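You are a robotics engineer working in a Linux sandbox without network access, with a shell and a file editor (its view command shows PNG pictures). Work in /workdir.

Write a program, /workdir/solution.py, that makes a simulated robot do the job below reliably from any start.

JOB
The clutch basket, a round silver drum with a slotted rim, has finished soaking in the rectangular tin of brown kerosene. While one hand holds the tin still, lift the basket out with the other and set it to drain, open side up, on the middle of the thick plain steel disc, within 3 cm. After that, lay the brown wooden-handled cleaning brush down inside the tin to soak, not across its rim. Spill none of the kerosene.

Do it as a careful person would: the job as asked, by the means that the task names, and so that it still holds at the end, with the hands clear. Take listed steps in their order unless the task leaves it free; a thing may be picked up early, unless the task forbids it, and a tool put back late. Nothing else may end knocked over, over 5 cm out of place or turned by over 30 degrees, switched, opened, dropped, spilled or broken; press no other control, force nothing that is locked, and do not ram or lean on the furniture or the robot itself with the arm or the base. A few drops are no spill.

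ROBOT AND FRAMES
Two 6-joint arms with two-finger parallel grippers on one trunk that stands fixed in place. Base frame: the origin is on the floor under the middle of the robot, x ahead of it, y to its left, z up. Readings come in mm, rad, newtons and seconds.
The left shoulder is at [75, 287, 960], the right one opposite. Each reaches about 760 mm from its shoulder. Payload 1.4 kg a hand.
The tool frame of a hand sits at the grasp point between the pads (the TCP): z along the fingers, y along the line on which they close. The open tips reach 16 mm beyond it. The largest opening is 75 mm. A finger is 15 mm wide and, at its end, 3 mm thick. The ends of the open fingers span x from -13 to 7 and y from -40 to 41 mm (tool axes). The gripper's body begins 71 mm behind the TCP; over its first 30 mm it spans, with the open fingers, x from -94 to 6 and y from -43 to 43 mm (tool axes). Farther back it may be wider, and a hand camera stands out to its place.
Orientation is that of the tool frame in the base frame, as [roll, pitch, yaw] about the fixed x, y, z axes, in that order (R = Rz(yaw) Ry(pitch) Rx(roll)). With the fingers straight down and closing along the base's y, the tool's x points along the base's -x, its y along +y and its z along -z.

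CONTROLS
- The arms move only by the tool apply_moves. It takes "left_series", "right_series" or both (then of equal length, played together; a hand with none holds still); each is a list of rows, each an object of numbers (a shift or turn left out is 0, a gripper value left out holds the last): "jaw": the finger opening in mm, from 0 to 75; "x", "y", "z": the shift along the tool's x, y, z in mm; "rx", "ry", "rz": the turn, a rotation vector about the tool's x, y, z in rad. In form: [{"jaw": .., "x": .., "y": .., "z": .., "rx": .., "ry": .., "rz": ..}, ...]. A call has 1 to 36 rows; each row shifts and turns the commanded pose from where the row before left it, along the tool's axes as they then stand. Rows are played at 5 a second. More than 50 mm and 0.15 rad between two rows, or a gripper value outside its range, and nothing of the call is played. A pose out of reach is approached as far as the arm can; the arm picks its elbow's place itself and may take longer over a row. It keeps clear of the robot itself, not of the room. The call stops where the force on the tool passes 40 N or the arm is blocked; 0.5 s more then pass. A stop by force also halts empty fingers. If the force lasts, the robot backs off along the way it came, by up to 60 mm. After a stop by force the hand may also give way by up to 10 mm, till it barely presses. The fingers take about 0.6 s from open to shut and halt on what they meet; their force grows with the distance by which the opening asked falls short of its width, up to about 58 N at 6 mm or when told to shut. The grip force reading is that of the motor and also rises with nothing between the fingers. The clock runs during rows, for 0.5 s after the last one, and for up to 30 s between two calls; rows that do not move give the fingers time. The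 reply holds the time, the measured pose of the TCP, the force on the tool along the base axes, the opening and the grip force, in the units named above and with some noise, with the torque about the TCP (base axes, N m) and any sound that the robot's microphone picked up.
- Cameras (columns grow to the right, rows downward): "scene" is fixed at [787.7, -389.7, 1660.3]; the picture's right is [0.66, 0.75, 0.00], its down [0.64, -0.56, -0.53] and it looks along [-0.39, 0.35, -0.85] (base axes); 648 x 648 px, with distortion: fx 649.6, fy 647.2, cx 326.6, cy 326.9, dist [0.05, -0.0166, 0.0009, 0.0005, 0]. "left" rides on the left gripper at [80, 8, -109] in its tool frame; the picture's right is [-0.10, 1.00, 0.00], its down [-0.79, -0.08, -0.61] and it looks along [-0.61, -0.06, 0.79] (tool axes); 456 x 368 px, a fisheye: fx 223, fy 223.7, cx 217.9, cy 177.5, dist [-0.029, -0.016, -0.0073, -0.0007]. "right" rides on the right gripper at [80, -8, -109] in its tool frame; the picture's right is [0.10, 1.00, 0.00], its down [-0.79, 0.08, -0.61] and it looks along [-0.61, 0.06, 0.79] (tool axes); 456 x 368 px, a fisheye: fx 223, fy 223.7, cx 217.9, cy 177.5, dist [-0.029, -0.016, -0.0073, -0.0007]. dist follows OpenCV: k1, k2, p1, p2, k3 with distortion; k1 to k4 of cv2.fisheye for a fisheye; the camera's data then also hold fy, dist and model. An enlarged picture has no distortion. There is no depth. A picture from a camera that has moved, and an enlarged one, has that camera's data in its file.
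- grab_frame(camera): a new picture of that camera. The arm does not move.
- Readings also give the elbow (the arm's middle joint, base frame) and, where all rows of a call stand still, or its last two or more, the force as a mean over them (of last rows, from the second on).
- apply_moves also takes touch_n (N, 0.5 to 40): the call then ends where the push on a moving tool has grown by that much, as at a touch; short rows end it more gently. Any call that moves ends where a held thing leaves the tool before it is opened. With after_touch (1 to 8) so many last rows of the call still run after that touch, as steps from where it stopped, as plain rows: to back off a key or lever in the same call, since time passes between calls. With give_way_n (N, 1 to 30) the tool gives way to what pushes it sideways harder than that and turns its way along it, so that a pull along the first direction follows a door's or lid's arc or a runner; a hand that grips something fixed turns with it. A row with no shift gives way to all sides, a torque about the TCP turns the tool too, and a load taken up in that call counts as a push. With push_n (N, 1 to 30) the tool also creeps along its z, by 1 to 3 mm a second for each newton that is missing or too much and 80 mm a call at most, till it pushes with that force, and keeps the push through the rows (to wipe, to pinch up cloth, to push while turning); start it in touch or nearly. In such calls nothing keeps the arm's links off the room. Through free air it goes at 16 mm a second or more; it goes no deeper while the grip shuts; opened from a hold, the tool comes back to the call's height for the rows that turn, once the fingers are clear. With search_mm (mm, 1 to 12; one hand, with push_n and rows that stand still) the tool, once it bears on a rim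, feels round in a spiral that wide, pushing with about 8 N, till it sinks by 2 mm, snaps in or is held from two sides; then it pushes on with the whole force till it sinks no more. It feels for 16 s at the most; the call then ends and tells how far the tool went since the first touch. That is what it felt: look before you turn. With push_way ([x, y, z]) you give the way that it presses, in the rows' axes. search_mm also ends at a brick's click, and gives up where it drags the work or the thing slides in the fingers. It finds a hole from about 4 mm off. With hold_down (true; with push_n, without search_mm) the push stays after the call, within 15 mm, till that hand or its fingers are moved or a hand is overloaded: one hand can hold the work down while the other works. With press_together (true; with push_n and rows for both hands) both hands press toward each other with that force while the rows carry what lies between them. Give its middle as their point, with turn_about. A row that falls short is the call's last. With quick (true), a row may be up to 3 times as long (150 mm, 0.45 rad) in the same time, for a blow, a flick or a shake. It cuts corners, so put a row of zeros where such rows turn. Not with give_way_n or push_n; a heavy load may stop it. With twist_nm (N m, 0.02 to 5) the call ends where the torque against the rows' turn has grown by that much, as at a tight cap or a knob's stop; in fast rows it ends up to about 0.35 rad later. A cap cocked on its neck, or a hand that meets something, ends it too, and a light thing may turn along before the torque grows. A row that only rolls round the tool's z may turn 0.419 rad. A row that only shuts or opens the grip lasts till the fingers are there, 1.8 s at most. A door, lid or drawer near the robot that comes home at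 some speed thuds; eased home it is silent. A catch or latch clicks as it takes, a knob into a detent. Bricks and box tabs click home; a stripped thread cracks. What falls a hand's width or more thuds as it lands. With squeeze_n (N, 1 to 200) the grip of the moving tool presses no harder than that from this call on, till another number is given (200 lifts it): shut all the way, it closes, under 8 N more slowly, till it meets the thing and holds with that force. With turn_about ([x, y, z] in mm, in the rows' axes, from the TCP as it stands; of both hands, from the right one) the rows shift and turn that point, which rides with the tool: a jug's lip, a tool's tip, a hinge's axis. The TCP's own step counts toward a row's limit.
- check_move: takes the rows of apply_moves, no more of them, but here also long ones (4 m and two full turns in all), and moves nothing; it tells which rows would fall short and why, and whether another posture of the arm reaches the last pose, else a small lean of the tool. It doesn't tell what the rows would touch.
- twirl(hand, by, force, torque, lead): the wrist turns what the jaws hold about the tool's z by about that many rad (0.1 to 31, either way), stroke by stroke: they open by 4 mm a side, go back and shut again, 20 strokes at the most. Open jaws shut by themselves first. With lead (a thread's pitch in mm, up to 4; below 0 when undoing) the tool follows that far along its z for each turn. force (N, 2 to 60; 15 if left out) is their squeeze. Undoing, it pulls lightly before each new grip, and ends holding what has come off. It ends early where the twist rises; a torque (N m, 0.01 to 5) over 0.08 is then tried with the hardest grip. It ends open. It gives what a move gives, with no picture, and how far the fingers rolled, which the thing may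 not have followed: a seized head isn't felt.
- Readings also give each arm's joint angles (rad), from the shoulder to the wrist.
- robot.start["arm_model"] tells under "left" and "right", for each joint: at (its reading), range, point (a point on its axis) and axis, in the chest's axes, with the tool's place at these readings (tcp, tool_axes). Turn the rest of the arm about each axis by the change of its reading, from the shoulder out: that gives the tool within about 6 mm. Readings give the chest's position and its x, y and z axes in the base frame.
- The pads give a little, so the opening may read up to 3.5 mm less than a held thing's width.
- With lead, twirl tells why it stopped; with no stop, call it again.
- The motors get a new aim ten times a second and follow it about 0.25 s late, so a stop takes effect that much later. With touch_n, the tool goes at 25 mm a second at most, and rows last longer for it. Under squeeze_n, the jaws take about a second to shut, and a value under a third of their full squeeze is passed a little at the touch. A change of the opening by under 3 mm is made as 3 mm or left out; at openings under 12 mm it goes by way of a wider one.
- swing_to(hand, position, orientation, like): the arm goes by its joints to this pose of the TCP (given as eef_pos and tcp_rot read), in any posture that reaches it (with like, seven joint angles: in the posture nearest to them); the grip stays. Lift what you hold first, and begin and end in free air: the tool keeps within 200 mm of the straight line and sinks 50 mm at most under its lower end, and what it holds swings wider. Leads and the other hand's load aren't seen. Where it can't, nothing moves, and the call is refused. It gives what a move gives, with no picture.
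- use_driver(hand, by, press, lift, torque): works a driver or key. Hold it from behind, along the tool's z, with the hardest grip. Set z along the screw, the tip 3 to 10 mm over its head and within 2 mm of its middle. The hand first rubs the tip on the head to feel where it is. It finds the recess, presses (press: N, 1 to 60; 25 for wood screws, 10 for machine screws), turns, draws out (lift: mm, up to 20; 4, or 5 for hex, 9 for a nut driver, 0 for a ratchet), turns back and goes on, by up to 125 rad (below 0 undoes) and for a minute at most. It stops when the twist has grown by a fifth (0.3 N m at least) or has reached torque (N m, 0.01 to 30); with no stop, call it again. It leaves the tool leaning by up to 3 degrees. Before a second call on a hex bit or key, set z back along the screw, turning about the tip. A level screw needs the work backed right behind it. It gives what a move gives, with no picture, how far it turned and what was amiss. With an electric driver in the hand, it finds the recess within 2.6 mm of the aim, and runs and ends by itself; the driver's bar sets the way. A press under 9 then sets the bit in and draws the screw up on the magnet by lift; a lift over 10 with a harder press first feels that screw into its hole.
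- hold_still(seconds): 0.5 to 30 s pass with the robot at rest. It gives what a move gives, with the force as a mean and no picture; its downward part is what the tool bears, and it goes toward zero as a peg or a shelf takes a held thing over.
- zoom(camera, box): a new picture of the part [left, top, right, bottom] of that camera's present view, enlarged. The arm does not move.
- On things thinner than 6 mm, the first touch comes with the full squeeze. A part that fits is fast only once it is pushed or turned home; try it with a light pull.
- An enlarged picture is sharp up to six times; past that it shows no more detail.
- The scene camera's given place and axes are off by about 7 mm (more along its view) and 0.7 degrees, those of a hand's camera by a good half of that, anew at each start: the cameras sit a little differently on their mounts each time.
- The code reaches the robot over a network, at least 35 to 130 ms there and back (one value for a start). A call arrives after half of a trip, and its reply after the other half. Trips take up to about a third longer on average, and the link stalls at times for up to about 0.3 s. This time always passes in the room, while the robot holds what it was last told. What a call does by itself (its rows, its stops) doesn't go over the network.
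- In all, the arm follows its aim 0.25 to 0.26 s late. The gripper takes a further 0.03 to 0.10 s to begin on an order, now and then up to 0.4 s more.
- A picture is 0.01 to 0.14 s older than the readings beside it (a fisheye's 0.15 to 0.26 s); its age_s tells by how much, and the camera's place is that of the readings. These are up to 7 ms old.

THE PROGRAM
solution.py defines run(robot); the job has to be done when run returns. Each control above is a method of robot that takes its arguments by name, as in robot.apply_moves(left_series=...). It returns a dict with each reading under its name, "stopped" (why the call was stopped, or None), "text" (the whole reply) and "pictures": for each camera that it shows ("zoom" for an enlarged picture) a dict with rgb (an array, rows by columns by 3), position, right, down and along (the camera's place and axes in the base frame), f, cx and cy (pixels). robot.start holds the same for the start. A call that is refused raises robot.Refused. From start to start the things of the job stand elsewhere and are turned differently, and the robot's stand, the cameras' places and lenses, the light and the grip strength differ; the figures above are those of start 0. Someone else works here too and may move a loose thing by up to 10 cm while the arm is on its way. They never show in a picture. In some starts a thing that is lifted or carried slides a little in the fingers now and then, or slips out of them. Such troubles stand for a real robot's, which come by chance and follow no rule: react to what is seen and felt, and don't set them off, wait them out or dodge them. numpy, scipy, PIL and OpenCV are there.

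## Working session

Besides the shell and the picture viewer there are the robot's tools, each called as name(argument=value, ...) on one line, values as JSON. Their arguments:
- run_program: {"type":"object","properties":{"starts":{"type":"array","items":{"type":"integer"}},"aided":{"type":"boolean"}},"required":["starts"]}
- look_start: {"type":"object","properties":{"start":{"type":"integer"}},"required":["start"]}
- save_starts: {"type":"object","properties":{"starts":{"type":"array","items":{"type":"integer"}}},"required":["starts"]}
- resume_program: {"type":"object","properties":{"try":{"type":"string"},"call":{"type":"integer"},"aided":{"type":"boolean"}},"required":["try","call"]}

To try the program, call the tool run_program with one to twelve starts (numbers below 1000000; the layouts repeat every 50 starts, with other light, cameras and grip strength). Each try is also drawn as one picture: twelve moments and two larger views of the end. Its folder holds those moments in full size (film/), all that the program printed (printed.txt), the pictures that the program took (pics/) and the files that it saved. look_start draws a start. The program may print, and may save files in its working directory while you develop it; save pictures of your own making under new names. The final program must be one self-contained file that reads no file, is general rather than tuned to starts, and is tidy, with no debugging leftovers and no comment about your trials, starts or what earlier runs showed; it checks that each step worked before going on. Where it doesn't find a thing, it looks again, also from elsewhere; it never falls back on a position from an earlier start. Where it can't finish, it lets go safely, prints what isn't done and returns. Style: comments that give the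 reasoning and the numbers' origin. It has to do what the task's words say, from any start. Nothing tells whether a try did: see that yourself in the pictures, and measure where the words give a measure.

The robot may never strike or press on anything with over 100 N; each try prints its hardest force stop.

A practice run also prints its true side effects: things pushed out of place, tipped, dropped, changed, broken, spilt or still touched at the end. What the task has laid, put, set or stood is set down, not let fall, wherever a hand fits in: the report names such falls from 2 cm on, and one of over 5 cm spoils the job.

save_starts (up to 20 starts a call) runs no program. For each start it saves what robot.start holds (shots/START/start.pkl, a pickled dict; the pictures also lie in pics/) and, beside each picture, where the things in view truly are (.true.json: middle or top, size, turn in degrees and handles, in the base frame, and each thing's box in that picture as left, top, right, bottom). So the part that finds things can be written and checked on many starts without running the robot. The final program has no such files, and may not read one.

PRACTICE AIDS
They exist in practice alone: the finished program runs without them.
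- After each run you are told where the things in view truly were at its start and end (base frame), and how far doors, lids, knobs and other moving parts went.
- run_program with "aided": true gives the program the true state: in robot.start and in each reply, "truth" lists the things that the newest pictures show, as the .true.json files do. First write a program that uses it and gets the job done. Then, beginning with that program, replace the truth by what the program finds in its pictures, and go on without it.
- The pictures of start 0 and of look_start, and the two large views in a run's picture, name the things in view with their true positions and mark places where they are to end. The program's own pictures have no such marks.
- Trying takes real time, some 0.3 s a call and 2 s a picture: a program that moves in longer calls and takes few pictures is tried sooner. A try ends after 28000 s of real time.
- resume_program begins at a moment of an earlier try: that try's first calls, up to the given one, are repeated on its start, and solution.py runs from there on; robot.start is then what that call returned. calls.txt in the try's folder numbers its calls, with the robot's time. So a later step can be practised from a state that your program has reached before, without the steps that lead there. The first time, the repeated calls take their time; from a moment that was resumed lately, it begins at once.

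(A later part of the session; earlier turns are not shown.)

```bash
cd /workdir && cat src/20_vision.py
```

```text
# --------------------------------------------------------------------------------- seeing

RIDGE, BRIGHT, ANY = range(3)   # a thin bright line; an edge bright on its inner side; any edge
# Points on a thing's edges, their outward normals, the kind of edge, and whether it is seen
# always (0), only from behind (-1) or only from the front (1).
Shape = namedtuple("Shape", "points normals kinds facing")
# How well a shape fits (0 to 1), its pose, and the true pose of the hand that saw it.
Sighting = namedtuple("Sighting", "merit pose tool")
# How a thing can come to rest: its top's height, its pitch, what it is on or in if that is not
# the bench, and by how much it must fit better than the usual ways to be believed.
Rest = namedtuple("Rest", "height pitch support handicap", defaults=(0, None, 0))
MISHAP = 0.1


def make_shape(rows):
    points, normals, kinds, facing = map(np.array, zip(*rows))
    return Shape(points.astype(float), normals.astype(float), kinds, facing)


def radial(degrees):
    return np.array([np.cos(np.radians(degrees)), np.sin(np.radians(degrees)), 0.0])


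def tin_shape():
    rows, (a, b), corner = [], TIN_HALF, 9.0
    for sign in (-1, 1):
        rows += [((sign * a, y, 0), (sign, 0, 0), RIDGE, 0)
                 for y in np.linspace(corner - b, b - corner, 25)]
        rows += [((x, sign * b, 0), (0, sign, 0), RIDGE, 0)
                 for x in np.linspace(corner - a, a - corner, 21)]
    for out in map(radial, (45, 135, 225, 315)):
        rows.append((np.sign(out) * (a - corner, b - corner, 0) + corner * out, out, RIDGE, 0))
    return make_shape(rows)


def basket_shape():
    """The tabs' tops. Only their far edges count: a near one has the tab's side behind it."""
    rows, (inner, outer) = [], TAB_RADII
    for tab in TAB_ANGLES:
        for out in map(radial, tab + np.array([-6, 0, 6])):
            rows += [(outer * out, out, BRIGHT, -1), (inner * out, -out, BRIGHT, -1)]
        for sign, z in itertools.product((-1, 1), (0, -2)):
            end = tab + 8.5 * sign
            rows.append((radial(end) * (inner + outer) / 2 + (0, 0, z), radial(end + 90 * sign),
                         BRIGHT, -1))
    # The dark bore in the hub tells the basket from the disc, which is as wide as its rim.
    rows += [(10.5 * out - (0, 0, 19), -out, BRIGHT, 0) for out in map(radial, range(0, 360, 30))]
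    return make_shape(rows)


def disc_shape():
    return make_shape([(DISC_RADIUS * out, out, BRIGHT, 0) for out in map(radial, range(0, 360, 5))])


def brush_shape():
    """Outline of handle and ferrule: the upper edge all round, the lower one where it shows."""
    rows = []
    for profile, top in ((HANDLE_PROFILE, 0), (FERRULE_PROFILE, 1)):
        for (a, b), side in itertools.product(zip(profile, profile[1:]), (-1, 1)):
            length = np.linalg.norm(b - a)
            out = np.array([a[1] - b[1], side * (b[0] - a[0]), 0]) / length
            count = int(length / 4) + 1
            for part in (np.arange(count) + 0.5) / count:
                x, y = a + (b - a) * part
                rows += [((x, side * y, top), out, ANY, 0),
                         ((x, side * y, -top - HANDLE_THICKNESS), out, ANY, 1)]
    # The hanging hole and the ferrule's two bright bands fix the place along the brush.
    rows += [(2.8 * out - (73.4, 0, 0), -out, BRIGHT, 0) for out in map(radial, range(0, 360, 45))]
    rows += [((x, y, 2.2), (1, 0, 0), RIDGE, 0) for x in (50.3, 74) for y in np.linspace(-24, 24, 9)]
    return make_shape(rows)


def spread(level=0.0, height=0.0, tilt=0.0, yaw=0.0):
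    """How far a pose may be off (mm and degrees). Each column is a nudge of one deviation."""
    return np.diag([level, level, height, *np.radians([tilt, tilt, yaw])])


class View:
    """A picture with its camera. A hand's camera is put where that hand truly is."""

    def __init__(self, picture, hand=None):
        self.picture, self.hand = picture, hand
        self.camera = shift(*picture["position"])
        self.camera[:3, :3] = np.transpose([picture[k] for k in ("right", "down", "along")])
        self.tool, self.doubt = self.camera, spread(height=7)   # the scene camera's error
        rgb = picture["rgb"].astype(np.float32)
        # In logarithms an edge's strength does not depend on the light or the colour cast.
        self.colour = cv2.GaussianBlur(np.log(rgb + 20), (0, 0), 0.7)
        self.open = np.ones(rgb.shape[:2], np.uint8)
        if hand:
            self.tool, self.doubt = hand.pose, hand.doubt
            self.camera = hand.pose @ inverse(hand.read) @ self.camera
            self.hide_gripper()
        self.open = cv2.erode(self.open, np.ones((7, 7)), borderValue=0)

    def hide(self, points):
        """Leave out what lies behind the hull of these points."""
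        outline = cv2.convexHull(self.project(points).round().astype(np.int32))
        cv2.fillConvexPoly(self.open, outline, 0)

    def hide_gripper(self):
        """Leave out the fisheye's black corners, the fingers and the gripper's body."""
        rows, columns = np.indices(self.open.shape)
        self.open[np.hypot(columns - self.picture["cx"], rows - self.picture["cy"])
                  > 0.99 * self.picture["f"]] = 0
        spheres = hand_spheres(self.hand.opening)
        finger = spheres[spheres[:, 2] > -70, :3]
        self.hide(place(self.tool, spheres[(spheres[:, 2] < -70) & (spheres[:, 0] < 10), :3]))
        for side in (-1, 1):
            outer = finger[finger[:, 1] * side > 0]
            pad = outer * (1, 0, 1) + (0, side * self.hand.opening / 2, 0)
            self.hide(place(self.tool, np.r_[outer, pad]))

    def project(self, points):
        picture = self.picture
        x, y, z = np.moveaxis((points - self.camera[:3, 3]) @ self.camera[:3, :3], -1, 0)
        if picture.get("model") == "fisheye":
            radius = np.hypot(x, y) + 1e-9
            theta = np.minimum(np.arctan2(radius, z), 1.3)      # the polynomial folds back later
            scale = theta * np.polyval([*picture["dist"][::-1], 1], theta ** 2) / radius
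            x, y = x * scale, y * scale
        else:
            x, y = x / np.maximum(z, 1), y / np.maximum(z, 1)
            k1, k2, p1, p2, k3 = picture.get("dist", np.zeros(5))
            square = np.minimum(x * x + y * y, 1.5)
            scale = np.polyval([k3, k2, k1, 1], square)
            x, y = (x * scale + 2 * p1 * x * y + p2 * (square + 2 * x * x),
                    y * scale + 2 * p2 * x * y + p1 * (square + 2 * y * y))
        return np.stack([picture["f"] * x + picture["cx"],
                         picture.get("fy", picture["f"]) * y + picture["cy"]], -1)

    def shows(self, points, tin=None):
        """Which points are in the picture and hidden neither by the gripper nor by the tin."""
        shown = sample(self.open, self.project(points), cv2.BORDER_CONSTANT) > 0
        if tin is not None:
            # Follow the sight line up to the rim's height: it must not pass through a wall.
            sight = self.camera[:3, 3] - points
            part = np.clip((tin[2, 3] + 2 - points[..., 2]) / np.maximum(sight[..., 2], 1), 0, 1)
            inside = beside_tin(tin, points)[0] < 0
            for share in (0.33, 0.67, 1):
                level = beside_tin(tin, points + sight * (share * part)[..., None])[0]
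                shown &= (part == 0) | np.where(inside, level < -3, level > 3)
        return shown


def sample(image, pixels, border=cv2.BORDER_REPLICATE):
    grid = np.float32(pixels).reshape(-1, pixels.shape[-2], 2)
    values = cv2.remap(image, grid, None, cv2.INTER_LINEAR, borderMode=border)
    return values.reshape(pixels.shape[:-1] + image.shape[2:])


def edge_responses(colour_at):
    """Strength of each kind of edge, from the colours at offsets (px) along its normal."""
    def grey(colour):
        return (colour[..., 1] + colour[..., 2]) / 2    # kerosene is dark in green and blue
    change = colour_at(-1) - colour_at(1)
    step = grey(change)
    flanks = np.maximum(grey(colour_at(-2.5)), grey(colour_at(2.5)))
    # On the far side the rim is barely brighter than the wall; the step behind it helps there.
    ridge = 1.5 * (grey(colour_at(0)) - flanks) + 0.25 * np.abs(step)
    # Brown wood can be as bright as the grey bench: red against blue tells them apart.
    tinted = 0.6 * np.abs(step) + 1.5 * np.abs(change[..., 0] - change[..., 2])
    return ridge, step, tinted


def find_edges(view, pixels, across, kinds, reach):
    """Offset (px) and strength (0 to 1) of the best edge within reach across each point."""
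    offsets = np.arange(-reach, reach + 0.1, 0.5)
    response = np.choose(kinds[:, None], edge_responses(
        lambda k: sample(view.colour, pixels[:, None] + (offsets + k)[:, None] * across[:, None])))
    response = response * np.exp(-0.5 * (offsets / (1.2 * reach)) ** 2)
    rows, peak = np.arange(len(pixels)), np.clip(response.argmax(1), 1, len(offsets) - 2)
    a, b, c = (response[rows, peak + k] for k in (-1, 0, 1))
    fraction = np.clip((c - a) / np.maximum(2 * (2 * b - a - c), 1e-6), -1, 1)
    return offsets[peak] + 0.5 * fraction, np.clip(b / 0.3, 0, 1)


def track(view, shape, guess, doubt, amounts, tin):
    """Pull a shape onto the picture's edges, looking less far in each round.

    A nudge of the thing and one about the TCP, for the hand's error, are both solved for, in
    amounts of their doubts. These decide which of the two takes up what is seen.
    """
    tcp, score, seen = view.tool[:3, 3], 0.0, 0.0
    for reach in (12, 9, 6, 4, 3, 2, 2):
        nudges = doubt @ amounts
        pose = nudge(nudge(guess, nudges[:6], guess[:3, 3]), nudges[6:], tcp)
        points, normals = place(pose, shape.points), shape.normals @ pose[:3, :3].T
        sight = view.camera[:3, 3] - points
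        front = (sight * normals).sum(1) / np.linalg.norm(sight, axis=1)
        turned_to_us = shape.facing * (front - 0.1) >= 0
        used = turned_to_us & view.shows(points, tin)
        seen = used.sum() / turned_to_us.sum()
        if used.sum() < 12:
            return amounts, 0.0, 0.0
        points, normals = points[used], normals[used]
        pixels = view.project(points)
        slopes = np.stack([view.project(points + axis) - pixels for axis in np.eye(3)], -1)
        along = np.einsum("nij,nj->ni", slopes, np.cross(normals, pose[:3, 2]))
        across = along[:, ::-1] * (1, -1) / (np.linalg.norm(along, axis=1)[:, None] + 1e-9)
        gain = np.einsum("ni,nij->nj", across, slopes)
        outward = np.where((gain * normals).sum(1) < 0, -1, 1)[:, None]
        across, gain = across * outward, gain * outward
        offsets, strength = find_edges(view, pixels, across, shape.kinds[used], reach)
        jacobian = np.c_[gain, np.cross(points - pose[:3, 3], gain),
                         gain, np.cross(points - tcp, gain)] @ doubt
        step = np.zeros(len(amounts))
        for _ in range(4):
            # Stray edges lose their weight; neighbouring points are not independent, hence / 3.
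            misses = offsets - jacobian @ step
            weights = strength / (1 + (4 * misses / reach) ** 2) ** 2 / max(0.7, reach / 4) ** 2 / 3
            step = np.linalg.solve(jacobian.T @ (jacobian * weights[:, None]) + np.eye(len(step)),
                                   jacobian.T @ (weights * offsets) - amounts)
        amounts = amounts + step
        score = np.mean(strength * np.exp(-(offsets - jacobian @ step) ** 2))
    return amounts, score, seen


def fit(view, shape, guess, thing_doubt, tin=None, tries=1):
    """Best of some tracks from scattered starts. Straying far from the guess costs merit."""
    doubt = block_diag(thing_doubt, view.doubt)
    scatter = np.random.default_rng(0).normal(size=(tries, doubt.shape[1])) * 0.7
    scatter[0] = 0
    sightings = []
    for start in scatter:
        amounts, score, seen = track(view, shape, guess, doubt, start, tin)
        nudges = doubt @ amounts
        hand_error = nudge(np.eye(4), nudges[6:], view.tool[:3, 3])
        sightings.append(Sighting(score * np.sqrt(seen) - 0.002 * amounts @ amounts,
                                  nudge(guess, nudges[:6], guess[:3, 3]),
                                  inverse(hand_error) @ view.tool))
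    return best_of(sightings)


def best_of(sightings):
    return max(sightings, key=lambda sighting: sighting.merit)


def search(view, shape, height, yaws, area, tin, count):
    """Likeliest poses of a level thing with its top at this height, anywhere in the area.

    The picture is redrawn as seen from above on that level, where the outline has its true
    size; its edges then vote for each place on a 2.5 mm grid and each yaw.
    """
    cell = 2.5
    margin = int(np.linalg.norm(shape.points, axis=1).max() / cell) + 2
    (x0, x1), (y0, y1) = area
    xs = x0 + cell * np.arange(-margin, (x1 - x0) // cell + margin, 0.5)
    ys = y0 + cell * np.arange(-margin, (y1 - y0) // cell + margin, 0.5)
    plane = np.stack([*np.meshgrid(xs, ys), np.full((len(ys), len(xs)), height)], -1)
    top = sample(view.colour, view.project(plane))
    shown = view.shows(plane[::2, ::2], tin)
    grid = np.moveaxis(np.indices(top.shape[:2], np.float32)[::-1], 0, -1)
    responses = [edge_responses(lambda k: sample(top, grid + np.float32(k * radial(way)[:2])))
                 for way in range(0, 360, 20)]
    votes = {}
    for way, kind in itertools.product(range(18), set(shape.kinds)):
        # Taking off the response along the edge keeps clutter from voting for everything.
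        along = np.maximum(responses[(way + 4) % 18][kind], responses[(way + 14) % 18][kind])
        strength = np.clip((responses[way][kind] - np.maximum(along, 0)) / 0.25, 0, 1)
        strength = cv2.dilate(np.float32(strength), np.ones((5, 5)))[::2, ::2]
        votes[way, kind] = np.where(shown, strength, np.float32(0.25))
    level = shape.points[:, 2] > -1
    rows, columns = np.subtract(shown.shape, 2 * margin)
    best, best_yaw = np.zeros((rows, columns), np.float32), np.zeros((rows, columns))
    for yaw in yaws:
        steps = np.rint(place(turn(z=yaw), shape.points[level]) / cell).astype(int) + margin
        normals = place(turn(z=yaw), shape.normals[level])
        ways = np.rint(np.degrees(np.arctan2(normals[:, 1], normals[:, 0])) / 20).astype(int) % 18
        total = sum(votes[way, kind][j:j + rows, i:i + columns]
                    for (i, j, _), way, kind in zip(steps, ways, shape.kinds[level]))
        best_yaw[total > best] = yaw
        best = np.maximum(best, total)
    poses = []
    for _ in range(count):
        j, i = np.unravel_index(best.argmax(), best.shape)
        poses.append(shift(x0 + i * cell, y0 + j * cell, height) @ turn(z=best_yaw[j, i]))
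        cv2.circle(best, (int(i), int(j)), 8, 0, -1)
    return poses


class Thing:
    """A thing of the job: what it looks like, and its pose as last seen (None when lost)."""

    def __init__(self, name, shape, rests, period, sure, bulk=None):
        self.name, self.shape, self.rests = name, shape, rests
        self.period = period            # it looks the same after a turn by so many degrees
        self.sure = sure                # a merit that clutter does not reach
        self.bulk = bulk                # for what is carried: points whose hull holds all of it
        self.pose = None

    def spot(self, view, area, tin):
        """The best sighting of the thing: on the bench within an area, or on another thing."""
        facing = 0 if self.pose is None else heading(self.pose)
        yaws = facing + np.arange(-self.period / 2, self.period / 2, 4)
        sightings = []
        for height, pitch, support, handicap in self.rests:
            if support and support.pose is None:
                continue
            where = around(support.pose, 60) if support else area
            guesses = [(pose, 2) for pose in search(view, self.shape, height, yaws, where, tin, 6)]
            if self.pose is not None and (not support or apart(self.pose, support.pose) < 60):
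                guesses.append((shift(*self.pose[:2, 3], height) @ turn(z=facing), 20))
            # What leans or floats does so at no exact angle.
            doubt = spread(8, 4, 3, 3) if abs(pitch) > 2 else spread(level=8, yaw=3)
            for guess, tries in guesses:
                sighting = fit(view, self.shape, guess @ turn(y=pitch), doubt, tin, tries)
                sightings.append(sighting._replace(merit=sighting.merit - handicap))
        best = best_of(sightings)
        if self.bulk is not None and best.merit < self.sure + 0.1:
            # A dropped thing may lean in any way.
            loose = fit(view, self.shape, best.pose, spread(8, 12, 8, 3), tin, tries=20)
            return best_of([best, loose._replace(merit=loose.merit - MISHAP)])
        return best


def job_things():
    ring = np.array([radial(way) for way in range(0, 360, 20)])
    basket_bulk = np.r_[ring * (TAB_RADII[1] + 3), ring * (BASKET_RADIUS + 3) - (0, 0, BASKET_HEIGHT)]
    brush_bulk = np.r_[BRUSH_OUTLINE, BRUSH_OUTLINE - (0, 0, BRUSH_HEIGHT)]
    rim, disc_top = BENCH_Z + TIN_HEIGHT, BENCH_Z + DISC_HEIGHT
    tin = Thing("tin", tin_shape(), [Rest(rim)], 180, 0.35)
    disc = Thing("disc", disc_shape(), [Rest(disc_top)], 1, 0.45)
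    basket_rests = [Rest(BENCH_Z + TIN_FLOOR + BASKET_HEIGHT), Rest(disc_top + BASKET_HEIGHT, 0, disc)]
    brush_rests = [Rest(BENCH_Z + BRUSH_HEIGHT, -1),        # the ferrule lifts its head a little
                   Rest(BENCH_Z + 27, -7, tin),             # soaking: the head floats
                   Rest(rim + BRUSH_HEIGHT, 0, tin, MISHAP),                # across the rim
                   Rest(rim - 15, 22, tin, MISHAP), Rest(rim - 32, -21, tin, MISHAP)]   # one end on it
    return (tin, Thing("basket", basket_shape(), basket_rests, 30, 0.33, basket_bulk),
            disc, Thing("brush", brush_shape(), brush_rests, 360, 0.45, brush_bulk))
```

```bash
cd /workdir && cat src/30_hand.py
```

```text
# ----------------------------------------------------------------------------------- arms

class Hand:
    """One arm with its gripper and camera. Poses going in and out are true poses.

    The motors' readings are some mm and degrees off; the camera measures that error (see
    correct), and the hand takes it into account. The soft joints trail their command by their
    friction and their load, so each joint is commanded that far ahead.
    """

    JOINTS = [0, 1, 3, 4, 5, 6]             # the third of the seven readings is not a joint
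    # About 80 % of how far each joint trails in free motion: falling short is mended by one
    # more step the same way, while overshooting means crossing the whole dead band again.
    FRICTION = np.radians([0.15, 0.6, 0.35, 0.35, 0.28, 0.28])
    MOST_LOAD = 0.07                        # rad; three times what the basket weighs a joint down
    ELBOW_STRETCHED, ELBOW_BENT = 0.24, 0.7         # rad; the arm reaches 14 mm less when so bent

    def __init__(self, robot, name):
        self.robot, self.name = robot, name
        self.side = 1 if name == "left" else -1
        start, model = robot.start, robot.start["arm_model"][name]
        chest = shift(*start["chest position"])
        chest[:3, :3] = np.transpose(start["chest axes"])
        self.model_angles = np.array(model["at"])[self.JOINTS]
        self.limits = np.array(model["range"])[self.JOINTS].T
        self.limits[0, 2] = self.ELBOW_STRETCHED
        self.limits += [[self.MOST_LOAD], [-self.MOST_LOAD]]    # room to command a joint ahead
        self.pivots = place(chest, model["point"])[self.JOINTS]
        self.axes = (np.array(model["axis"]) @ chest[:3, :3].T)[self.JOINTS]
        tool = shift(*model["tcp"])
        tool[:3, :3] = Rotation.from_matrix(np.transpose(model["tool_axes"])).as_matrix()
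        self.model_tool = chest @ tool
        self.offset = np.zeros(3)           # true minus read position, base axes
        self.twist = np.zeros(3)            # the same for the orientation, by wrist joint
        self.doubt = spread(5, 7, 3, 3)     # how far the true pose may still be off
        self.load = np.zeros(6)             # how far gravity holds each joint off its command
        self.idle_load = self.load          # the same with empty fingers
        self.shut = False
        self.carried = None                 # the thing in the fingers
        self.held = np.eye(4)               # its pose in the tool frame
        self.way_back = []                  # poses that lead back to where it was taken from
        self.take_readings(start)
        self.command = self.read

    def take_readings(self, reply):
        self.read = shift(*reply[self.name + "_eef_pos"])
        self.read[:3, :3] = Rotation.from_euler("xyz", reply[self.name + "_tcp_rot"]).as_matrix()
        self.opening = reply[self.name + "_opening"]
        seed = np.array(reply[self.name + "_joint angles"])[self.JOINTS]
        self.angles = self.solve(self.read, seed)[0]

    def wrist_axes(self, pose):
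        """The wrist turns across the arm's plane, along the fingers, and square to both."""
        across = np.cross((0, 0, 1), pose[:3, 3] - self.pivots[0])
        across /= np.linalg.norm(across)
        return np.c_[across, pose[:3, 2], np.cross(across, pose[:3, 2])]

    def error(self, read):
        return np.r_[self.offset, self.wrist_axes(read) @ self.twist]

    @property
    def pose(self):
        return nudge(self.read, self.error(self.read), self.read[:3, 3])

    def correct(self, true_pose):
        error = difference(self.read, true_pose)
        self.offset, self.twist = error[:3], np.linalg.solve(self.wrist_axes(self.read), error[3:])
        self.doubt = spread(2, 4, 1, 1)     # what a change of posture or load adds again

    def as_read(self, pose):
        roughly = nudge(pose, -self.error(pose), pose[:3, 3])
        return nudge(pose, -self.error(roughly), pose[:3, 3])

    def forward(self, angles):
        """Tool pose at these joint angles, and its Jacobian."""
        link, pivots, axes = np.eye(4), [], []
        for pivot, axis, angle in zip(self.pivots, self.axes, angles - self.model_angles):
            pivots.append(place(link, pivot))
            axes.append(link[:3, :3] @ axis)
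            joint = spin(axis * angle)
            joint[:3, 3] = pivot - joint[:3, :3] @ pivot
            link = link @ joint
        tool = link @ self.model_tool
        return tool, np.c_[np.cross(axes, tool[:3, 3] - pivots), axes].T

    def solve(self, pose, angles):
        """Joint angles for a pose as read, by damped least squares, and the mm they miss it by."""
        weights = np.array([1, 1, 1, 200, 200, 200.0])      # a turn counts at the hand's length
        for _ in range(25):
            tool, jacobian = self.forward(angles)
            error = difference(tool, pose) * weights
            if np.linalg.norm(error) < 0.1:
                break
            jacobian = jacobian * weights[:, None]
            step = np.linalg.solve(jacobian.T @ jacobian + 20 * np.eye(6), jacobian.T @ error)
            angles = np.clip(angles + step / max(1, np.abs(step).max() / 0.5), *self.limits)
        return angles, np.linalg.norm(error)

    def reaches(self, pose, bend=ELBOW_BENT):
        """Whether a pose can be met with the elbow bent and 2 degrees to spare in each joint."""
        angles, short = self.solve(self.as_read(pose), self.model_angles)
        spare = min((angles - self.limits[0]).min(), (self.limits[1] - angles).min())
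        return short < 1 and angles[2] > bend and spare > np.radians(2)

    def over(self, pose, height=None):
        """A pose raised, by default clear of all things, and drawn back if the arm is too short."""
        height = max(0.0, CLEAR_Z - pose[2, 3]) if height is None else height
        poses = [shift(-back * height, 0, height) @ pose for back in (0, 0.1, 0.2, 0.3, 0.4)]
        return next(filter(self.reaches, poses), poses[0])

    def play(self, rows, **options):
        try:
            reply = self.robot.apply_moves(**{self.name + "_series": rows}, **options)
        except self.robot.Refused as refusal:
            raise Trouble(f"a move of the {self.name} hand was refused: {refusal}")
        self.take_readings(reply)
        if reply["stopped"] or "out of reach" in reply["text"]:
            self.command = self.read        # either makes the measured pose the commanded one
            raise Trouble(f"the {self.name} hand stopped short: {reply['stopped'] or 'out of reach'}")

    def drive(self, goal, speed):
        """Take the command to a goal along a straight line, easing in and out."""
        start, way = self.command, difference(self.command, goal)
        # Five rows a second; easing makes the middle rows 1.5 times the mean, hence 0.095 rad
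        # to stay under the limit of 0.15.
        count = int(max(np.linalg.norm(way[:3]) * 5 / speed, np.linalg.norm(way[3:]) / 0.095)) + 1
        parts = np.arange(count + 1) / count
        poses = [between(start, goal, part) for part in parts ** 2 * (3 - 2 * parts)]
        rows = []
        for a, b in zip(poses, poses[1:]):
            step = difference(a, b).reshape(2, 3) @ a[:3, :3]
            rows.append(dict(zip(("x", "y", "z", "rx", "ry", "rz"), map(float, step.ravel()))))
        rows.append({"x": 0.0})             # a still row lets the arm catch up before it is read
        for first in range(0, len(rows), 36):
            self.play(rows[first:first + 36])
        self.command = goal
        if self.carried and not self.grips():
            raise Trouble(f"the {self.carried.name} has left the fingers")

    def step_to(self, pose, speed):
        """One move with each joint commanded ahead; returns how far the joints then trail."""
        goal, near = self.as_read(pose), self.angles
        for part in (0.25, 0.5, 0.75):
            near = self.solve(between(self.read, goal, part), near)[0]
        angles, short = self.solve(goal, near)
        if short > 10:
            raise OutOfReach(f"the {self.name} hand does not reach that far")
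        way = np.clip((angles - near) / np.radians(0.03), -1, 1)
        aim = angles + self.load + way * self.FRICTION
        self.drive(self.forward(aim)[0], speed)
        return aim - self.angles

    def learn(self, lag):
        """In free air, what friction does not explain of a lag is load."""
        load = np.clip(self.load, lag - self.FRICTION, lag + self.FRICTION)
        self.load = np.clip(load, -self.MOST_LOAD, self.MOST_LOAD)

    def miss(self, pose):
        """Distance from a pose in mm; a turn counts as far as it moves the gripper's body."""
        return np.linalg.norm(difference(self.pose, pose) * [1, 1, 1, 100, 100, 100])

    def move(self, pose, speed=120, within=np.inf):
        """Go to a pose in free air, stepping again while it is missed by over `within` mm."""
        for _ in range(4):
            self.learn(self.step_to(pose, speed))
            if self.miss(pose) < within:
                return
        if self.miss(pose) > 12:
            raise Trouble(f"the {self.name} hand does not get to where it is sent")

    def travel(self, pose, within=3):
        """Go up, across above everything on the bench, and down to a pose."""
        if apart(self.pose, pose) > 15 or angle(self.pose, pose) > 8:
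            if self.pose[2, 3] < CLEAR_Z - 8:
                self.move(self.over(self.pose), within=8)
            swing = azimuth(pose) - azimuth(self.pose)
            if abs(swing) > 120:
                # The short way round might lead backward, through the wrist's stop.
                halfway = between(self.pose, self.over(pose), 0.5)
                halfway[:3, :3] = (turn(z=swing / 2) @ self.pose)[:3, :3]
                self.move(halfway)
            if pose[2, 3] < CLEAR_Z:
                self.move(self.over(pose))
        self.move(pose, within=within)

    def lower(self, pose):
        """Go down to a pose among things, in short steps, and stop if something is in the way.

        The arm gives about 0.4 N for each mm that it is held back: one step is 10 N at most.
        """
        start = self.pose
        count = int(self.miss(pose) / 25) + 1
        for part in np.arange(1, count + 1) / count:
            goal = between(start, pose, part)
            lag = self.step_to(goal, 60)
            if self.miss(goal) > 9:
                raise Trouble(f"something is in the way of the {self.name} hand")
            self.learn(lag)
        if self.miss(pose) > 3:
            self.move(pose, 60, within=3)

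    def touch_down(self, pose):
        """Go on down past a pose till something bears the hand; returns its height over the pose.

        The force reading is blurred by friction, but a soft arm that stays behind its aim
        by 5 mm is touching, and with only some 2 N.
        """
        for below in (6, 10, 14, 18):
            self.step_to(raised(pose, -below), 40)
            height = self.pose[2, 3] - pose[2, 3]
            if height + below > 5:
                return height
        raise Trouble(f"the {self.name} hand feels nothing under it")

    def jaws(self, opening, **options):
        self.play([{"jaw": float(opening)}, {"x": 0.0}], **options)

    def grips(self):
        """Shut on nothing the opening reads about 0; the thinnest thing held reads 3 mm."""
        return self.opening > 1.5

    def grip(self, force, widest):
        self.idle_load, self.shut = self.load, True
        self.jaws(0, squeeze_n=force)
        if not self.grips() or self.opening > widest:
            raise Trouble(f"the {self.name} hand's grip missed (opening {self.opening:.0f} mm)")

    def release(self, opening):
        """Open. The lead for a load comes off first, or the freed hand would spring up."""
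        if self.carried:
            self.carried, self.held, self.load = None, np.eye(4), self.idle_load
            self.step_to(self.pose, 40)
        self.jaws(opening)
        self.shut = False


@functools.lru_cache
def hand_spheres(opening):
    """The hand as spheres (x, y, z, radius) in the tool frame, for planning round the tin.

    The fingers are wedges: 3 mm thick at the tip and, as the hand camera shows them, 25 mm
    at the root. The camera is a 25 mm cube on a rod from the wrist.
    """
    spheres = []
    for z, back, thickness in ((14, -13, 3), (-5, -20, 6), (-25, -35, 11), (-46, -55, 18),
                               (-67, -75, 25)):
        for x, y in itertools.product(np.linspace(back, 6, 4), (-1, 1)):
            spheres.append((x, y * (opening / 2 + thickness), z, 0))
    for x, y, z in itertools.product((-94, -44, 6), (-43, -20, 0, 20, 43), (-71, -86, -101)):
        spheres.append((x, y, z, 0))
    spheres += [(-44, 0, z, 36) for z in (-130, -170, -210)]
    spheres += [(x, 0, -109 - (80 - x) / 3, 8) for x in (0, 20, 40, 60)] + [(80, 0, -109, 22)]
    return np.array(spheres, float)


def room_round(tool, opening, tin):
    """Least gap to the tin's walls as the hand comes straight down to a pose.

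    All but the fingers must also stay above the bench and out of the kerosene.
    """
    spheres = hand_spheres(opening)
    middles, radii = place(tool, spheres[:, :3]), spheres[:, 3]
    to_walls = min((tin_gap(tin, middles + (0, 0, up)) - radii).min() for up in (0, 20, 40, 60))
    ground = BENCH_Z + KEROSENE_DEPTH * (beside_tin(tin, middles)[0] < 0)
    return min(to_walls, (middles[:, 2] - radii - ground)[spheres[:, 2] < -70].min())


def room_between(tool, other_tool):
    """Least gap between two hands."""
    spheres = hand_spheres(30)
    gaps = place(tool, spheres[:, :3])[:, None] - place(other_tool, spheres[:, :3])
    return (np.linalg.norm(gaps, axis=2) - spheres[:, 3] - spheres[:, 3, None]).min()


def standing(tilt):
    """A tilted tool above the origin, with the lowest edge of its fingertips at height 0."""
    return raised(pointing(tilt), -place(pointing(tilt), [(-13, 0, 16), (7, 0, 16)])[:, 2].min())


def look_heights(tool, carrying):
    """Heights over a pose from which to look at it, on the way down.

    What is carried hides the place when it is any nearer. An empty hand looks again lower
    down, with its camera still 55 mm above the tin's rim, so that it sees in.
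    """
    clear = CLEAR_Z - tool[2, 3]
    if carrying:
        return [max(55.0, clear)]
    low = max(40.0, BENCH_Z + TIN_HEIGHT + 55 - place(tool, (80, 0, -109))[2])
    return [max(low + 40, clear), low]
```

```bash
cd /workdir && cat src/40_job.py
```

```text
# ------------------------------------------------------------------------------- planning

# Openings in mm. The tin's wall and the tabs are under 5 mm thick and the handle is 22 mm wide,
# which leaves 12 mm or more on each side; inside the tin the fingers only just let go.
WALL_OPENING, TAB_OPENING, HANDLE_OPENING, TIN_OPENING = 40, 30, 56, 30
BRUSH_DIP = 10                          # degrees; its head is then 35 mm lower than its end


def choose(hand, options):
    """The first pose of the best option (merit, pose, later poses) whose poses are all reached.

    An almost stretched arm leaves no room for corrections, so that is the last resort.
    """
    options = sorted(options, key=lambda option: -option[0])
    for bend in (hand.ELBOW_BENT, 0.45):
        reached = {}
        for _, *poses in options:
            for pose in poses:
                if id(pose) not in reached:
                    reached[id(pose)] = hand.reaches(pose, bend)
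                if not reached[id(pose)]:
                    break
            else:
                return poses[0]
    raise OutOfReach(f"the {hand.name} hand does not reach that far")


def wall_grasps(tin):
    """Pinches of the tin's left wall, 20 mm short of its middle and 26 mm deep."""
    quarters = round(-heading(tin) / 90)
    wall = tin @ turn(z=90 * quarters) @ shift(-20, TIN_HALF[(quarters + 1) % 2], -10)
    return [(-tilt, wall @ pointing(tilt), raised(wall, 50) @ pointing(tilt))
            for tilt in range(10, 56, 3)]


def tab_grasps(basket, disc, tin, other_tool):
    """Pinches of one tab of the rim, fingertips on the basket's floor, with a way to the disc.

    The basket is wider than the jaws open, so it hangs from one side and only a deep grip
    keeps it level. The less the hand is tilted, the better its camera sees into the tin.
    """
    options = []
    for tab, facing, tilt in itertools.product(TAB_ANGLES, (90, -90), range(26, 60, 4)):
        pose = (basket @ turn(z=tab) @ shift(np.mean(TAB_RADII), 0, -TAB_HEIGHT) @ turn(z=facing)
                @ standing(tilt))
        if abs(azimuth(pose)) > 80 or room_between(pose, other_tool) < 30:
            continue
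        room = room_round(pose, TAB_OPENING, tin)
        if room > 0:
            merit = min(room, 12) - 0.2 * tilt - 0.03 * abs(azimuth(pose))
            lifted = raised(pose, CLEAR_Z - pose[2, 3])
            # The scene camera may have seen the disc up to 25 mm too near.
            for farther in (0, 25):
                ends = disc_placings(pose, inverse(pose) @ basket, shift(farther) @ disc, tin)
                options += [(merit + farther / 5, pose, lifted, *end) for _, *end in ends]
    return options


def disc_placings(tool, held, disc, tin):
    """Tool poses that stand the held basket on the middle of the disc, the less turned the better."""
    on_disc = shift(*disc[:3, 3]) @ turn(z=heading(tool @ held)) @ shift(z=BASKET_HEIGHT)
    poses = {yaw: on_disc @ turn(z=yaw) @ inverse(held) for yaw in range(-60, 61, 20)}
    return [(-abs(yaw), pose, raised(pose, 50)) for yaw, pose in poses.items()
            if room_round(pose, TAB_OPENING, tin) > 10]


def tin_placings(held, tin):
    """Ways into the tin for the held brush, the roomier the better; each begins at its entry.

    The brush (204 mm) goes into the tin (168 x 208 mm inside) only near a diagonal. It is held
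    head down and ends with its bristles 2 mm from a corner's walls and 3 mm over the floor.
    """
    inside, underside = TIN_HALF - 1.3, BRUSH_OUTLINE - (0, 0, BRUSH_HEIGHT)
    options = []
    for yaw, mirror, end in itertools.product((55, 58, 61), (1, -1), (0, 180)):
        slope = turn(z=end + mirror * yaw) @ turn(y=BRUSH_DIP)
        corner, outline = np.sign(slope[:2, 0]), place(slope, underside)
        toward_corner = outline[:, :2] * corner
        berth = shift(*corner * (inside - 2 - toward_corner.max(0)),
                      TIN_FLOOR + 3 - TIN_HEIGHT - outline[:, 2].min())
        pose = tin @ berth @ slope @ inverse(held)
        room = room_round(pose, TIN_OPENING, tin)
        if room > 1 and abs(azimuth(pose)) < 100:
            handle_gap = (2 * inside - 2 - np.ptp(toward_corner, axis=0)).min()
            entry = shift(*-way_in(pose @ held).sum(0)) @ pose
            options.append((min(room, 8) + 0.7 * handle_gap, entry, raised(entry, 55), pose))
    return options


def way_in(brush):
    """The two shifts that take the dipped brush from its entry into its berth.

    It enters 25 mm short of the corner, where only its head is below the rim. Going forward
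    then takes the handle's end over the near wall, so each end has all of the slack in turn.
    """
    return np.array([25 * radial(heading(brush)), (0, 0, -49)])


def bench_placings(held, tin):
    """Tool poses that lay the brush down left of the tin, turned for a grasp that fits into it.

    That is 480 mm ahead, where the wrist turns farthest either way. All rank below the tin.
    """
    options = []
    for y, yaw in itertools.product((260, 330), range(-115, -30, 15)):
        pose = shift(480, tin[1, 3] + y, BENCH_Z + BRUSH_HEIGHT) @ turn(z=yaw) @ inverse(held)
        if abs(azimuth(pose)) < 120 and room_round(pose, HANDLE_OPENING, tin) > 15:
            options.append((-0.1 * abs(yaw + 55) - 0.02 * y, pose))
    return options


def handle_grasps(brush, tin):
    """Grasps across the brush's handle, with a way into the tin or else to a better place.

    Only a hand that faces along the brush, with the right tilt, gets down into the tin. The
    hand may come at the handle askew where it must: the closing jaws turn the light brush.
    """
    options = []
    for x, facing, tilt in itertools.product((-30, -40, -50, -20), (0, 180), (8, 14, 20, 26, 31, 36, 41, 47)):
        spot, tool = shift(x, 0, -BRUSH_HEIGHT), turn(z=facing) @ standing(tilt)
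        held = inverse(spot @ tool)
        ends = tin_placings(held, tin) + bench_placings(held, tin)
        for skew in (0, -15, 15, -30, 30, -40, 40):
            pose = brush @ spot @ turn(z=skew) @ tool
            swings_free = skew == 0 or tin_gap(tin, place(pose @ held, BRUSH_OUTLINE)).min() > 15
            if abs(azimuth(pose)) < 120 and swings_free and room_round(pose, HANDLE_OPENING, tin) > 4:
                # The handle is widest at -30 mm, and the camera sees the brush best at 26 degrees.
                merit = -0.015 * skew ** 2 - 0.05 * abs(x + 30) - 0.007 * (tilt - 26) ** 2
                options += [(merit + end_merit, pose, *end) for end_merit, *end in ends]
    return options


# -------------------------------------------------------------------------------- the job

class Job:
    """The left hand holds the tin and lays the brush in; the right hand moves the basket."""

    def __init__(self, robot):
        self.robot = robot
        self.left, self.right = Hand(robot, "left"), Hand(robot, "right")
        self.tin, self.basket, self.disc, self.brush = job_things()

    # Looking

    def picture(self, camera):
        return self.robot.grab_frame(camera=camera)["pictures"][camera]

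    def view(self, hand, picture):
        """The view of a hand's camera, less what the thing in its fingers hides."""
        view = View(picture, hand)
        if hand.carried:
            view.hide(place(hand.pose @ hand.held, hand.carried.bulk))
        return view

    def spot(self, thing, view, area):
        return thing.spot(view, area, None if thing is self.tin else self.tin.pose)

    def at_tin(self, thing):
        return self.tin.pose is not None and beside_tin(self.tin.pose, thing.pose[:3, 3])[0] < 0

    def recognise(self, hand, thing, picture):
        """Seek a thing up to 130 mm from where it was last seen: someone may have moved it."""
        sighting = self.spot(thing, self.view(hand, picture), around(thing.pose, 130))
        if sighting.merit > thing.sure:
            hand.correct(sighting.tool)
            thing.pose = sighting.pose
        return sighting.merit > thing.sure

    def look(self, hand, thing):
        """See a thing anew from close by, and with it the hand's own error."""
        picture = self.picture(hand.name)
        if hand.carried:
            self.see_held(hand, picture)
        if thing is not self.tin and self.at_tin(thing):
            self.recognise(hand, self.tin, picture)     # its wide rim shows that error best
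        if not self.recognise(hand, thing, picture):
            thing.pose = None
            raise Trouble(f"the {thing.name} is not where it was seen")

    def see_held(self, hand, picture):
        """Measure how the carried thing lies: it can slide along the pads and swivel on them."""
        view = View(picture, hand)
        axes = hand.pose[:3, :3]
        view.doubt = block_diag(axes, axes) * [5, 3, 5, *np.radians([1.5, 4, 1.5])]
        sighting = fit(view, hand.carried.shape, hand.pose @ hand.held, spread(), self.tin.pose, 40)
        if sighting.merit > 0.25:           # low, as the fingers hide half of it
            hand.held = inverse(sighting.tool) @ sighting.pose

    def survey(self, hand):
        """Views of the bench: from the scene camera, then with the hand at other places."""
        yield View(self.picture("scene"))
        for x, y, z in ((330, 330, 1000), (330, 100, 1000), (450, 100, 930), (470, 350, 930)):
            hand.travel(shift(x, hand.side * y, z) @ pointing(5), within=np.inf)
            yield self.view(hand, self.picture(hand.name))
            yield View(self.picture("scene"))

    def need(self, hand, *things):
        """Look all over the bench for those things that are not yet found, or lost."""
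        for thing in things:
            if thing.pose is None:
                sightings = (self.spot(thing, view, WORK_AREA) for view in self.survey(hand))
                # The whole bench holds more clutter than one spot, so more merit is asked for.
                found = (seen.pose for seen in sightings if seen.merit > thing.sure + 0.07)
                thing.pose = next(found, None)
            if thing.pose is None:
                raise Trouble(f"the {thing.name} is nowhere to be seen")

    # Moving

    def come_over(self, hand, thing, plan):
        """Come down toward a planned pose at a thing, looking at each stage; returns the pose.

        If a look moves the pose by more than the plans allow for, it is planned afresh.
        """
        planned = None
        for _ in range(8):
            if planned is None:
                goal = planned = choose(hand, plan())
                relative = inverse(thing.pose) @ planned @ hand.held
                heights = look_heights(goal, hand.carried)
            if not heights:
                return goal
            hand.travel(hand.over(goal, heights.pop(0)))
            self.look(hand, thing)
            goal = thing.pose @ relative @ inverse(hand.held)
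            if apart(goal, planned) > 8 or angle(goal, planned) > 6:
                planned = None
        raise Trouble(f"the {thing.name} is seen somewhere else at each look")

    def pick(self, hand, thing, grasp, widest, feel=True):
        """Grip just above what the fingertips feel under them: the height seen is 4 mm unsure.

        Both things are held far from their middle, so it takes the full squeeze.
        """
        hand.lower(raised(grasp, 6))
        if feel:
            grasp = raised(grasp, hand.touch_down(grasp) + 1)
        hand.step_to(grasp, 40)
        hand.grip(200, widest)
        hand.carried, hand.held = thing, inverse(hand.pose) @ thing.pose
        hand.way_back = [grasp]

    def let_go(self, hand, opening):
        """Open, and draw back to see how the thing has come to rest."""
        thing = hand.carried
        thing.pose = hand.pose @ hand.held
        hand.release(opening)
        hand.move(raised(hand.pose, 40), 60)        # straight up while among walls or tabs
        hand.move(hand.over(hand.pose), 80, within=5)
        self.look(hand, thing)

    def set_down(self, hand, goal, opening):
        hand.lower(raised(goal, 10))
        hand.touch_down(goal)
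        self.let_go(hand, opening)

    def put_back(self, hand):
        """Return the carried thing by the way that it was lifted."""
        hand.travel(hand.way_back[0])
        for pose in hand.way_back[1:-1]:
            hand.lower(pose)
        self.set_down(hand, hand.way_back[-1], TAB_OPENING)

    # The basket

    def hold_tin(self):
        hand = self.left
        self.need(hand, self.tin)
        hand.jaws(WALL_OPENING)
        grasp = self.come_over(hand, self.tin, lambda: wall_grasps(self.tin.pose))
        hand.lower(grasp)
        hand.grip(20, widest=9)             # 20 N hold the thin wall without bending it
        return True

    def basket_on_disc(self):
        basket, disc = self.basket.pose, self.disc.pose
        # 20 mm, as 10 of the 30 mm allowed are kept for what the cameras get wrong.
        return apart(basket, disc) < 20 and abs(basket[2, 3] - disc[2, 3] - BASKET_HEIGHT) < 8

    def lift_basket(self):
        hand, basket = self.right, self.basket
        self.need(hand, self.disc, basket)
        hand.jaws(TAB_OPENING)
        grasp = self.come_over(hand, basket, lambda: tab_grasps(
            basket.pose, self.disc.pose, self.tin.pose, self.left.pose))
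        if self.basket_on_disc():
            return
        self.pick(hand, basket, grasp, widest=10)
        in_tin = self.at_tin(basket)
        # Out through the tin's middle, 13 mm to the right to pass the other gripper's body.
        aside = in_tin * (self.tin.pose[:2, 3] - (0, 13) - basket.pose[:2, 3])
        start = hand.way_back[0]
        # The first steps are short: the arm sags as it takes the weight and has to learn it.
        for height in (10, 25, 50, 75, max(CLEAR_Z - start[2, 3], 80)):
            pose = shift(*aside * min(height / 50, 1), height) @ start
            hand.move(pose, 60, within=4)
            hand.way_back.insert(0, pose)
        if in_tin:
            self.robot.hold_still(seconds=2)        # the kerosene runs off into the tin

    def drain_basket(self):
        hand, disc = self.right, self.disc
        if not hand.carried:
            self.lift_basket()
        if hand.carried:
            self.need(hand, disc)
            goal = self.come_over(hand, disc, lambda: disc_placings(
                hand.pose, hand.held, disc.pose, self.tin.pose))
            self.set_down(hand, goal, TAB_OPENING)
        return self.basket_on_disc()

    def leave_tin(self):
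        hand = self.left
        hand.release(WALL_OPENING)
        hand.move(hand.over(hand.pose), 80, within=5)
        self.need(hand, self.tin)
        self.look(hand, self.tin)
        return True

    # The brush

    def brush_in_tin(self):
        """Whether both ends of the brush are inside the walls and well below the rim."""
        ends = place(self.brush.pose, [(HANDLE_PROFILE[0, 0], 0, 0), (FERRULE_PROFILE[1, 0], 0, 0)])
        level, height = beside_tin(self.tin.pose, ends)
        return level.max() < 10 and height.max() < -15

    def lift_brush(self):
        hand, brush = self.left, self.brush
        hand.jaws(HANDLE_OPENING)
        grasp = self.come_over(hand, brush, lambda: handle_grasps(brush.pose, self.tin.pose))
        if self.brush_in_tin():
            return
        self.pick(hand, brush, grasp, widest=32, feel=brush.pose[2, 3] < BENCH_Z + 20)
        # The jaws have turned the handle straight and drawn it into their middle.
        skew = (azimuth(hand.pose) - heading(brush.pose) + 90) % 180 - 90
        gripped = shift(inverse(hand.held)[0, 3])
        hand.held = hand.held @ gripped @ turn(z=skew) @ inverse(gripped)
        hand.held[1, 3] = 0
        hand.move(hand.over(hand.way_back[0]), 80, within=5)
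        hand.way_back.insert(0, hand.pose)
        self.see_held(hand, self.picture(hand.name))

    def lay_brush(self):
        """Into the tin; if this grasp does not allow that, onto the bench to be taken anew."""
        hand, tin = self.left, self.tin
        try:
            entry = self.come_over(hand, tin, lambda: tin_placings(hand.held, tin.pose))
        except OutOfReach:
            goal = choose(hand, bench_placings(hand.held, tin.pose))
            hand.travel(hand.over(goal))
            self.set_down(hand, goal, HANDLE_OPENING)
            return
        forward, down = way_in(entry @ hand.held)
        hand.lower(entry)
        hand.lower(shift(*forward) @ entry)
        hand.lower(shift(*forward + down) @ entry)
        self.let_go(hand, TIN_OPENING)

    def soak_brush(self):
        hand = self.left
        self.need(hand, self.tin)
        if not hand.carried:
            self.need(hand, self.brush)
            if not self.brush_in_tin():
                self.lift_brush()
        if hand.carried:
            self.lay_brush()
        return self.brush_in_tin()

    # Trying, and giving up

    def achieve(self, hand, step, tries):
        """Repeat a step till it reports its goal met; each try goes on from how things are."""
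        reason = "it did not end where it should"
        for _ in range(tries):
            try:
                if step():
                    return
            except Trouble as trouble:
                reason = str(trouble)
                print(f"Trying again: {reason}")
                self.back_off(hand)
                if hand.carried and isinstance(trouble, OutOfReach):
                    with contextlib.suppress(Trouble):
                        self.put_back(hand)         # so that it can be grasped another way
        raise Trouble(reason)

    def back_off(self, hand):
        """Rise clear, keeping what is still carried. What has slipped out lies about below."""
        dropped = None if hand.grips() else hand.carried
        with contextlib.suppress(Trouble):
            if dropped:
                dropped.pose = hand.pose @ hand.held
            if dropped or hand.shut and not hand.carried:
                hand.release(min(hand.opening + 25, 75))
            hand.move(hand.over(hand.pose), 80, within=8)
        if dropped:
            with contextlib.suppress(Trouble):
                self.look(hand, dropped)

    def clear(self, hand):
        """Put back what is still carried, let go, and take the hand out of the way."""
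        with contextlib.suppress(Trouble):
            if hand.carried:
                self.put_back(hand)
        with contextlib.suppress(Trouble):
            if hand.shut:
                hand.release(WALL_OPENING)
            hand.travel(shift(280, hand.side * 220, 1010) @ pointing(0), within=np.inf)


def run(robot):
    job = Job(robot)
    left_to_do = "the basket is not on the disc and the brush is not in the tin"
    try:
        job.need(job.left, job.tin, job.brush)
        job.need(job.right, job.disc, job.basket)
        job.achieve(job.left, job.hold_tin, tries=4)
        job.achieve(job.right, job.drain_basket, tries=7)
        left_to_do = "the brush is not in the tin"
        job.clear(job.right)
        job.achieve(job.left, job.leave_tin, tries=3)
        job.achieve(job.left, job.soak_brush, tries=9)
        print("Done: the basket drains on the disc and the brush soaks in the tin.")
    except Trouble as trouble:
        print(f"Not done: {left_to_do} ({trouble}).")
        job.clear(job.right)
    job.clear(job.left)
```

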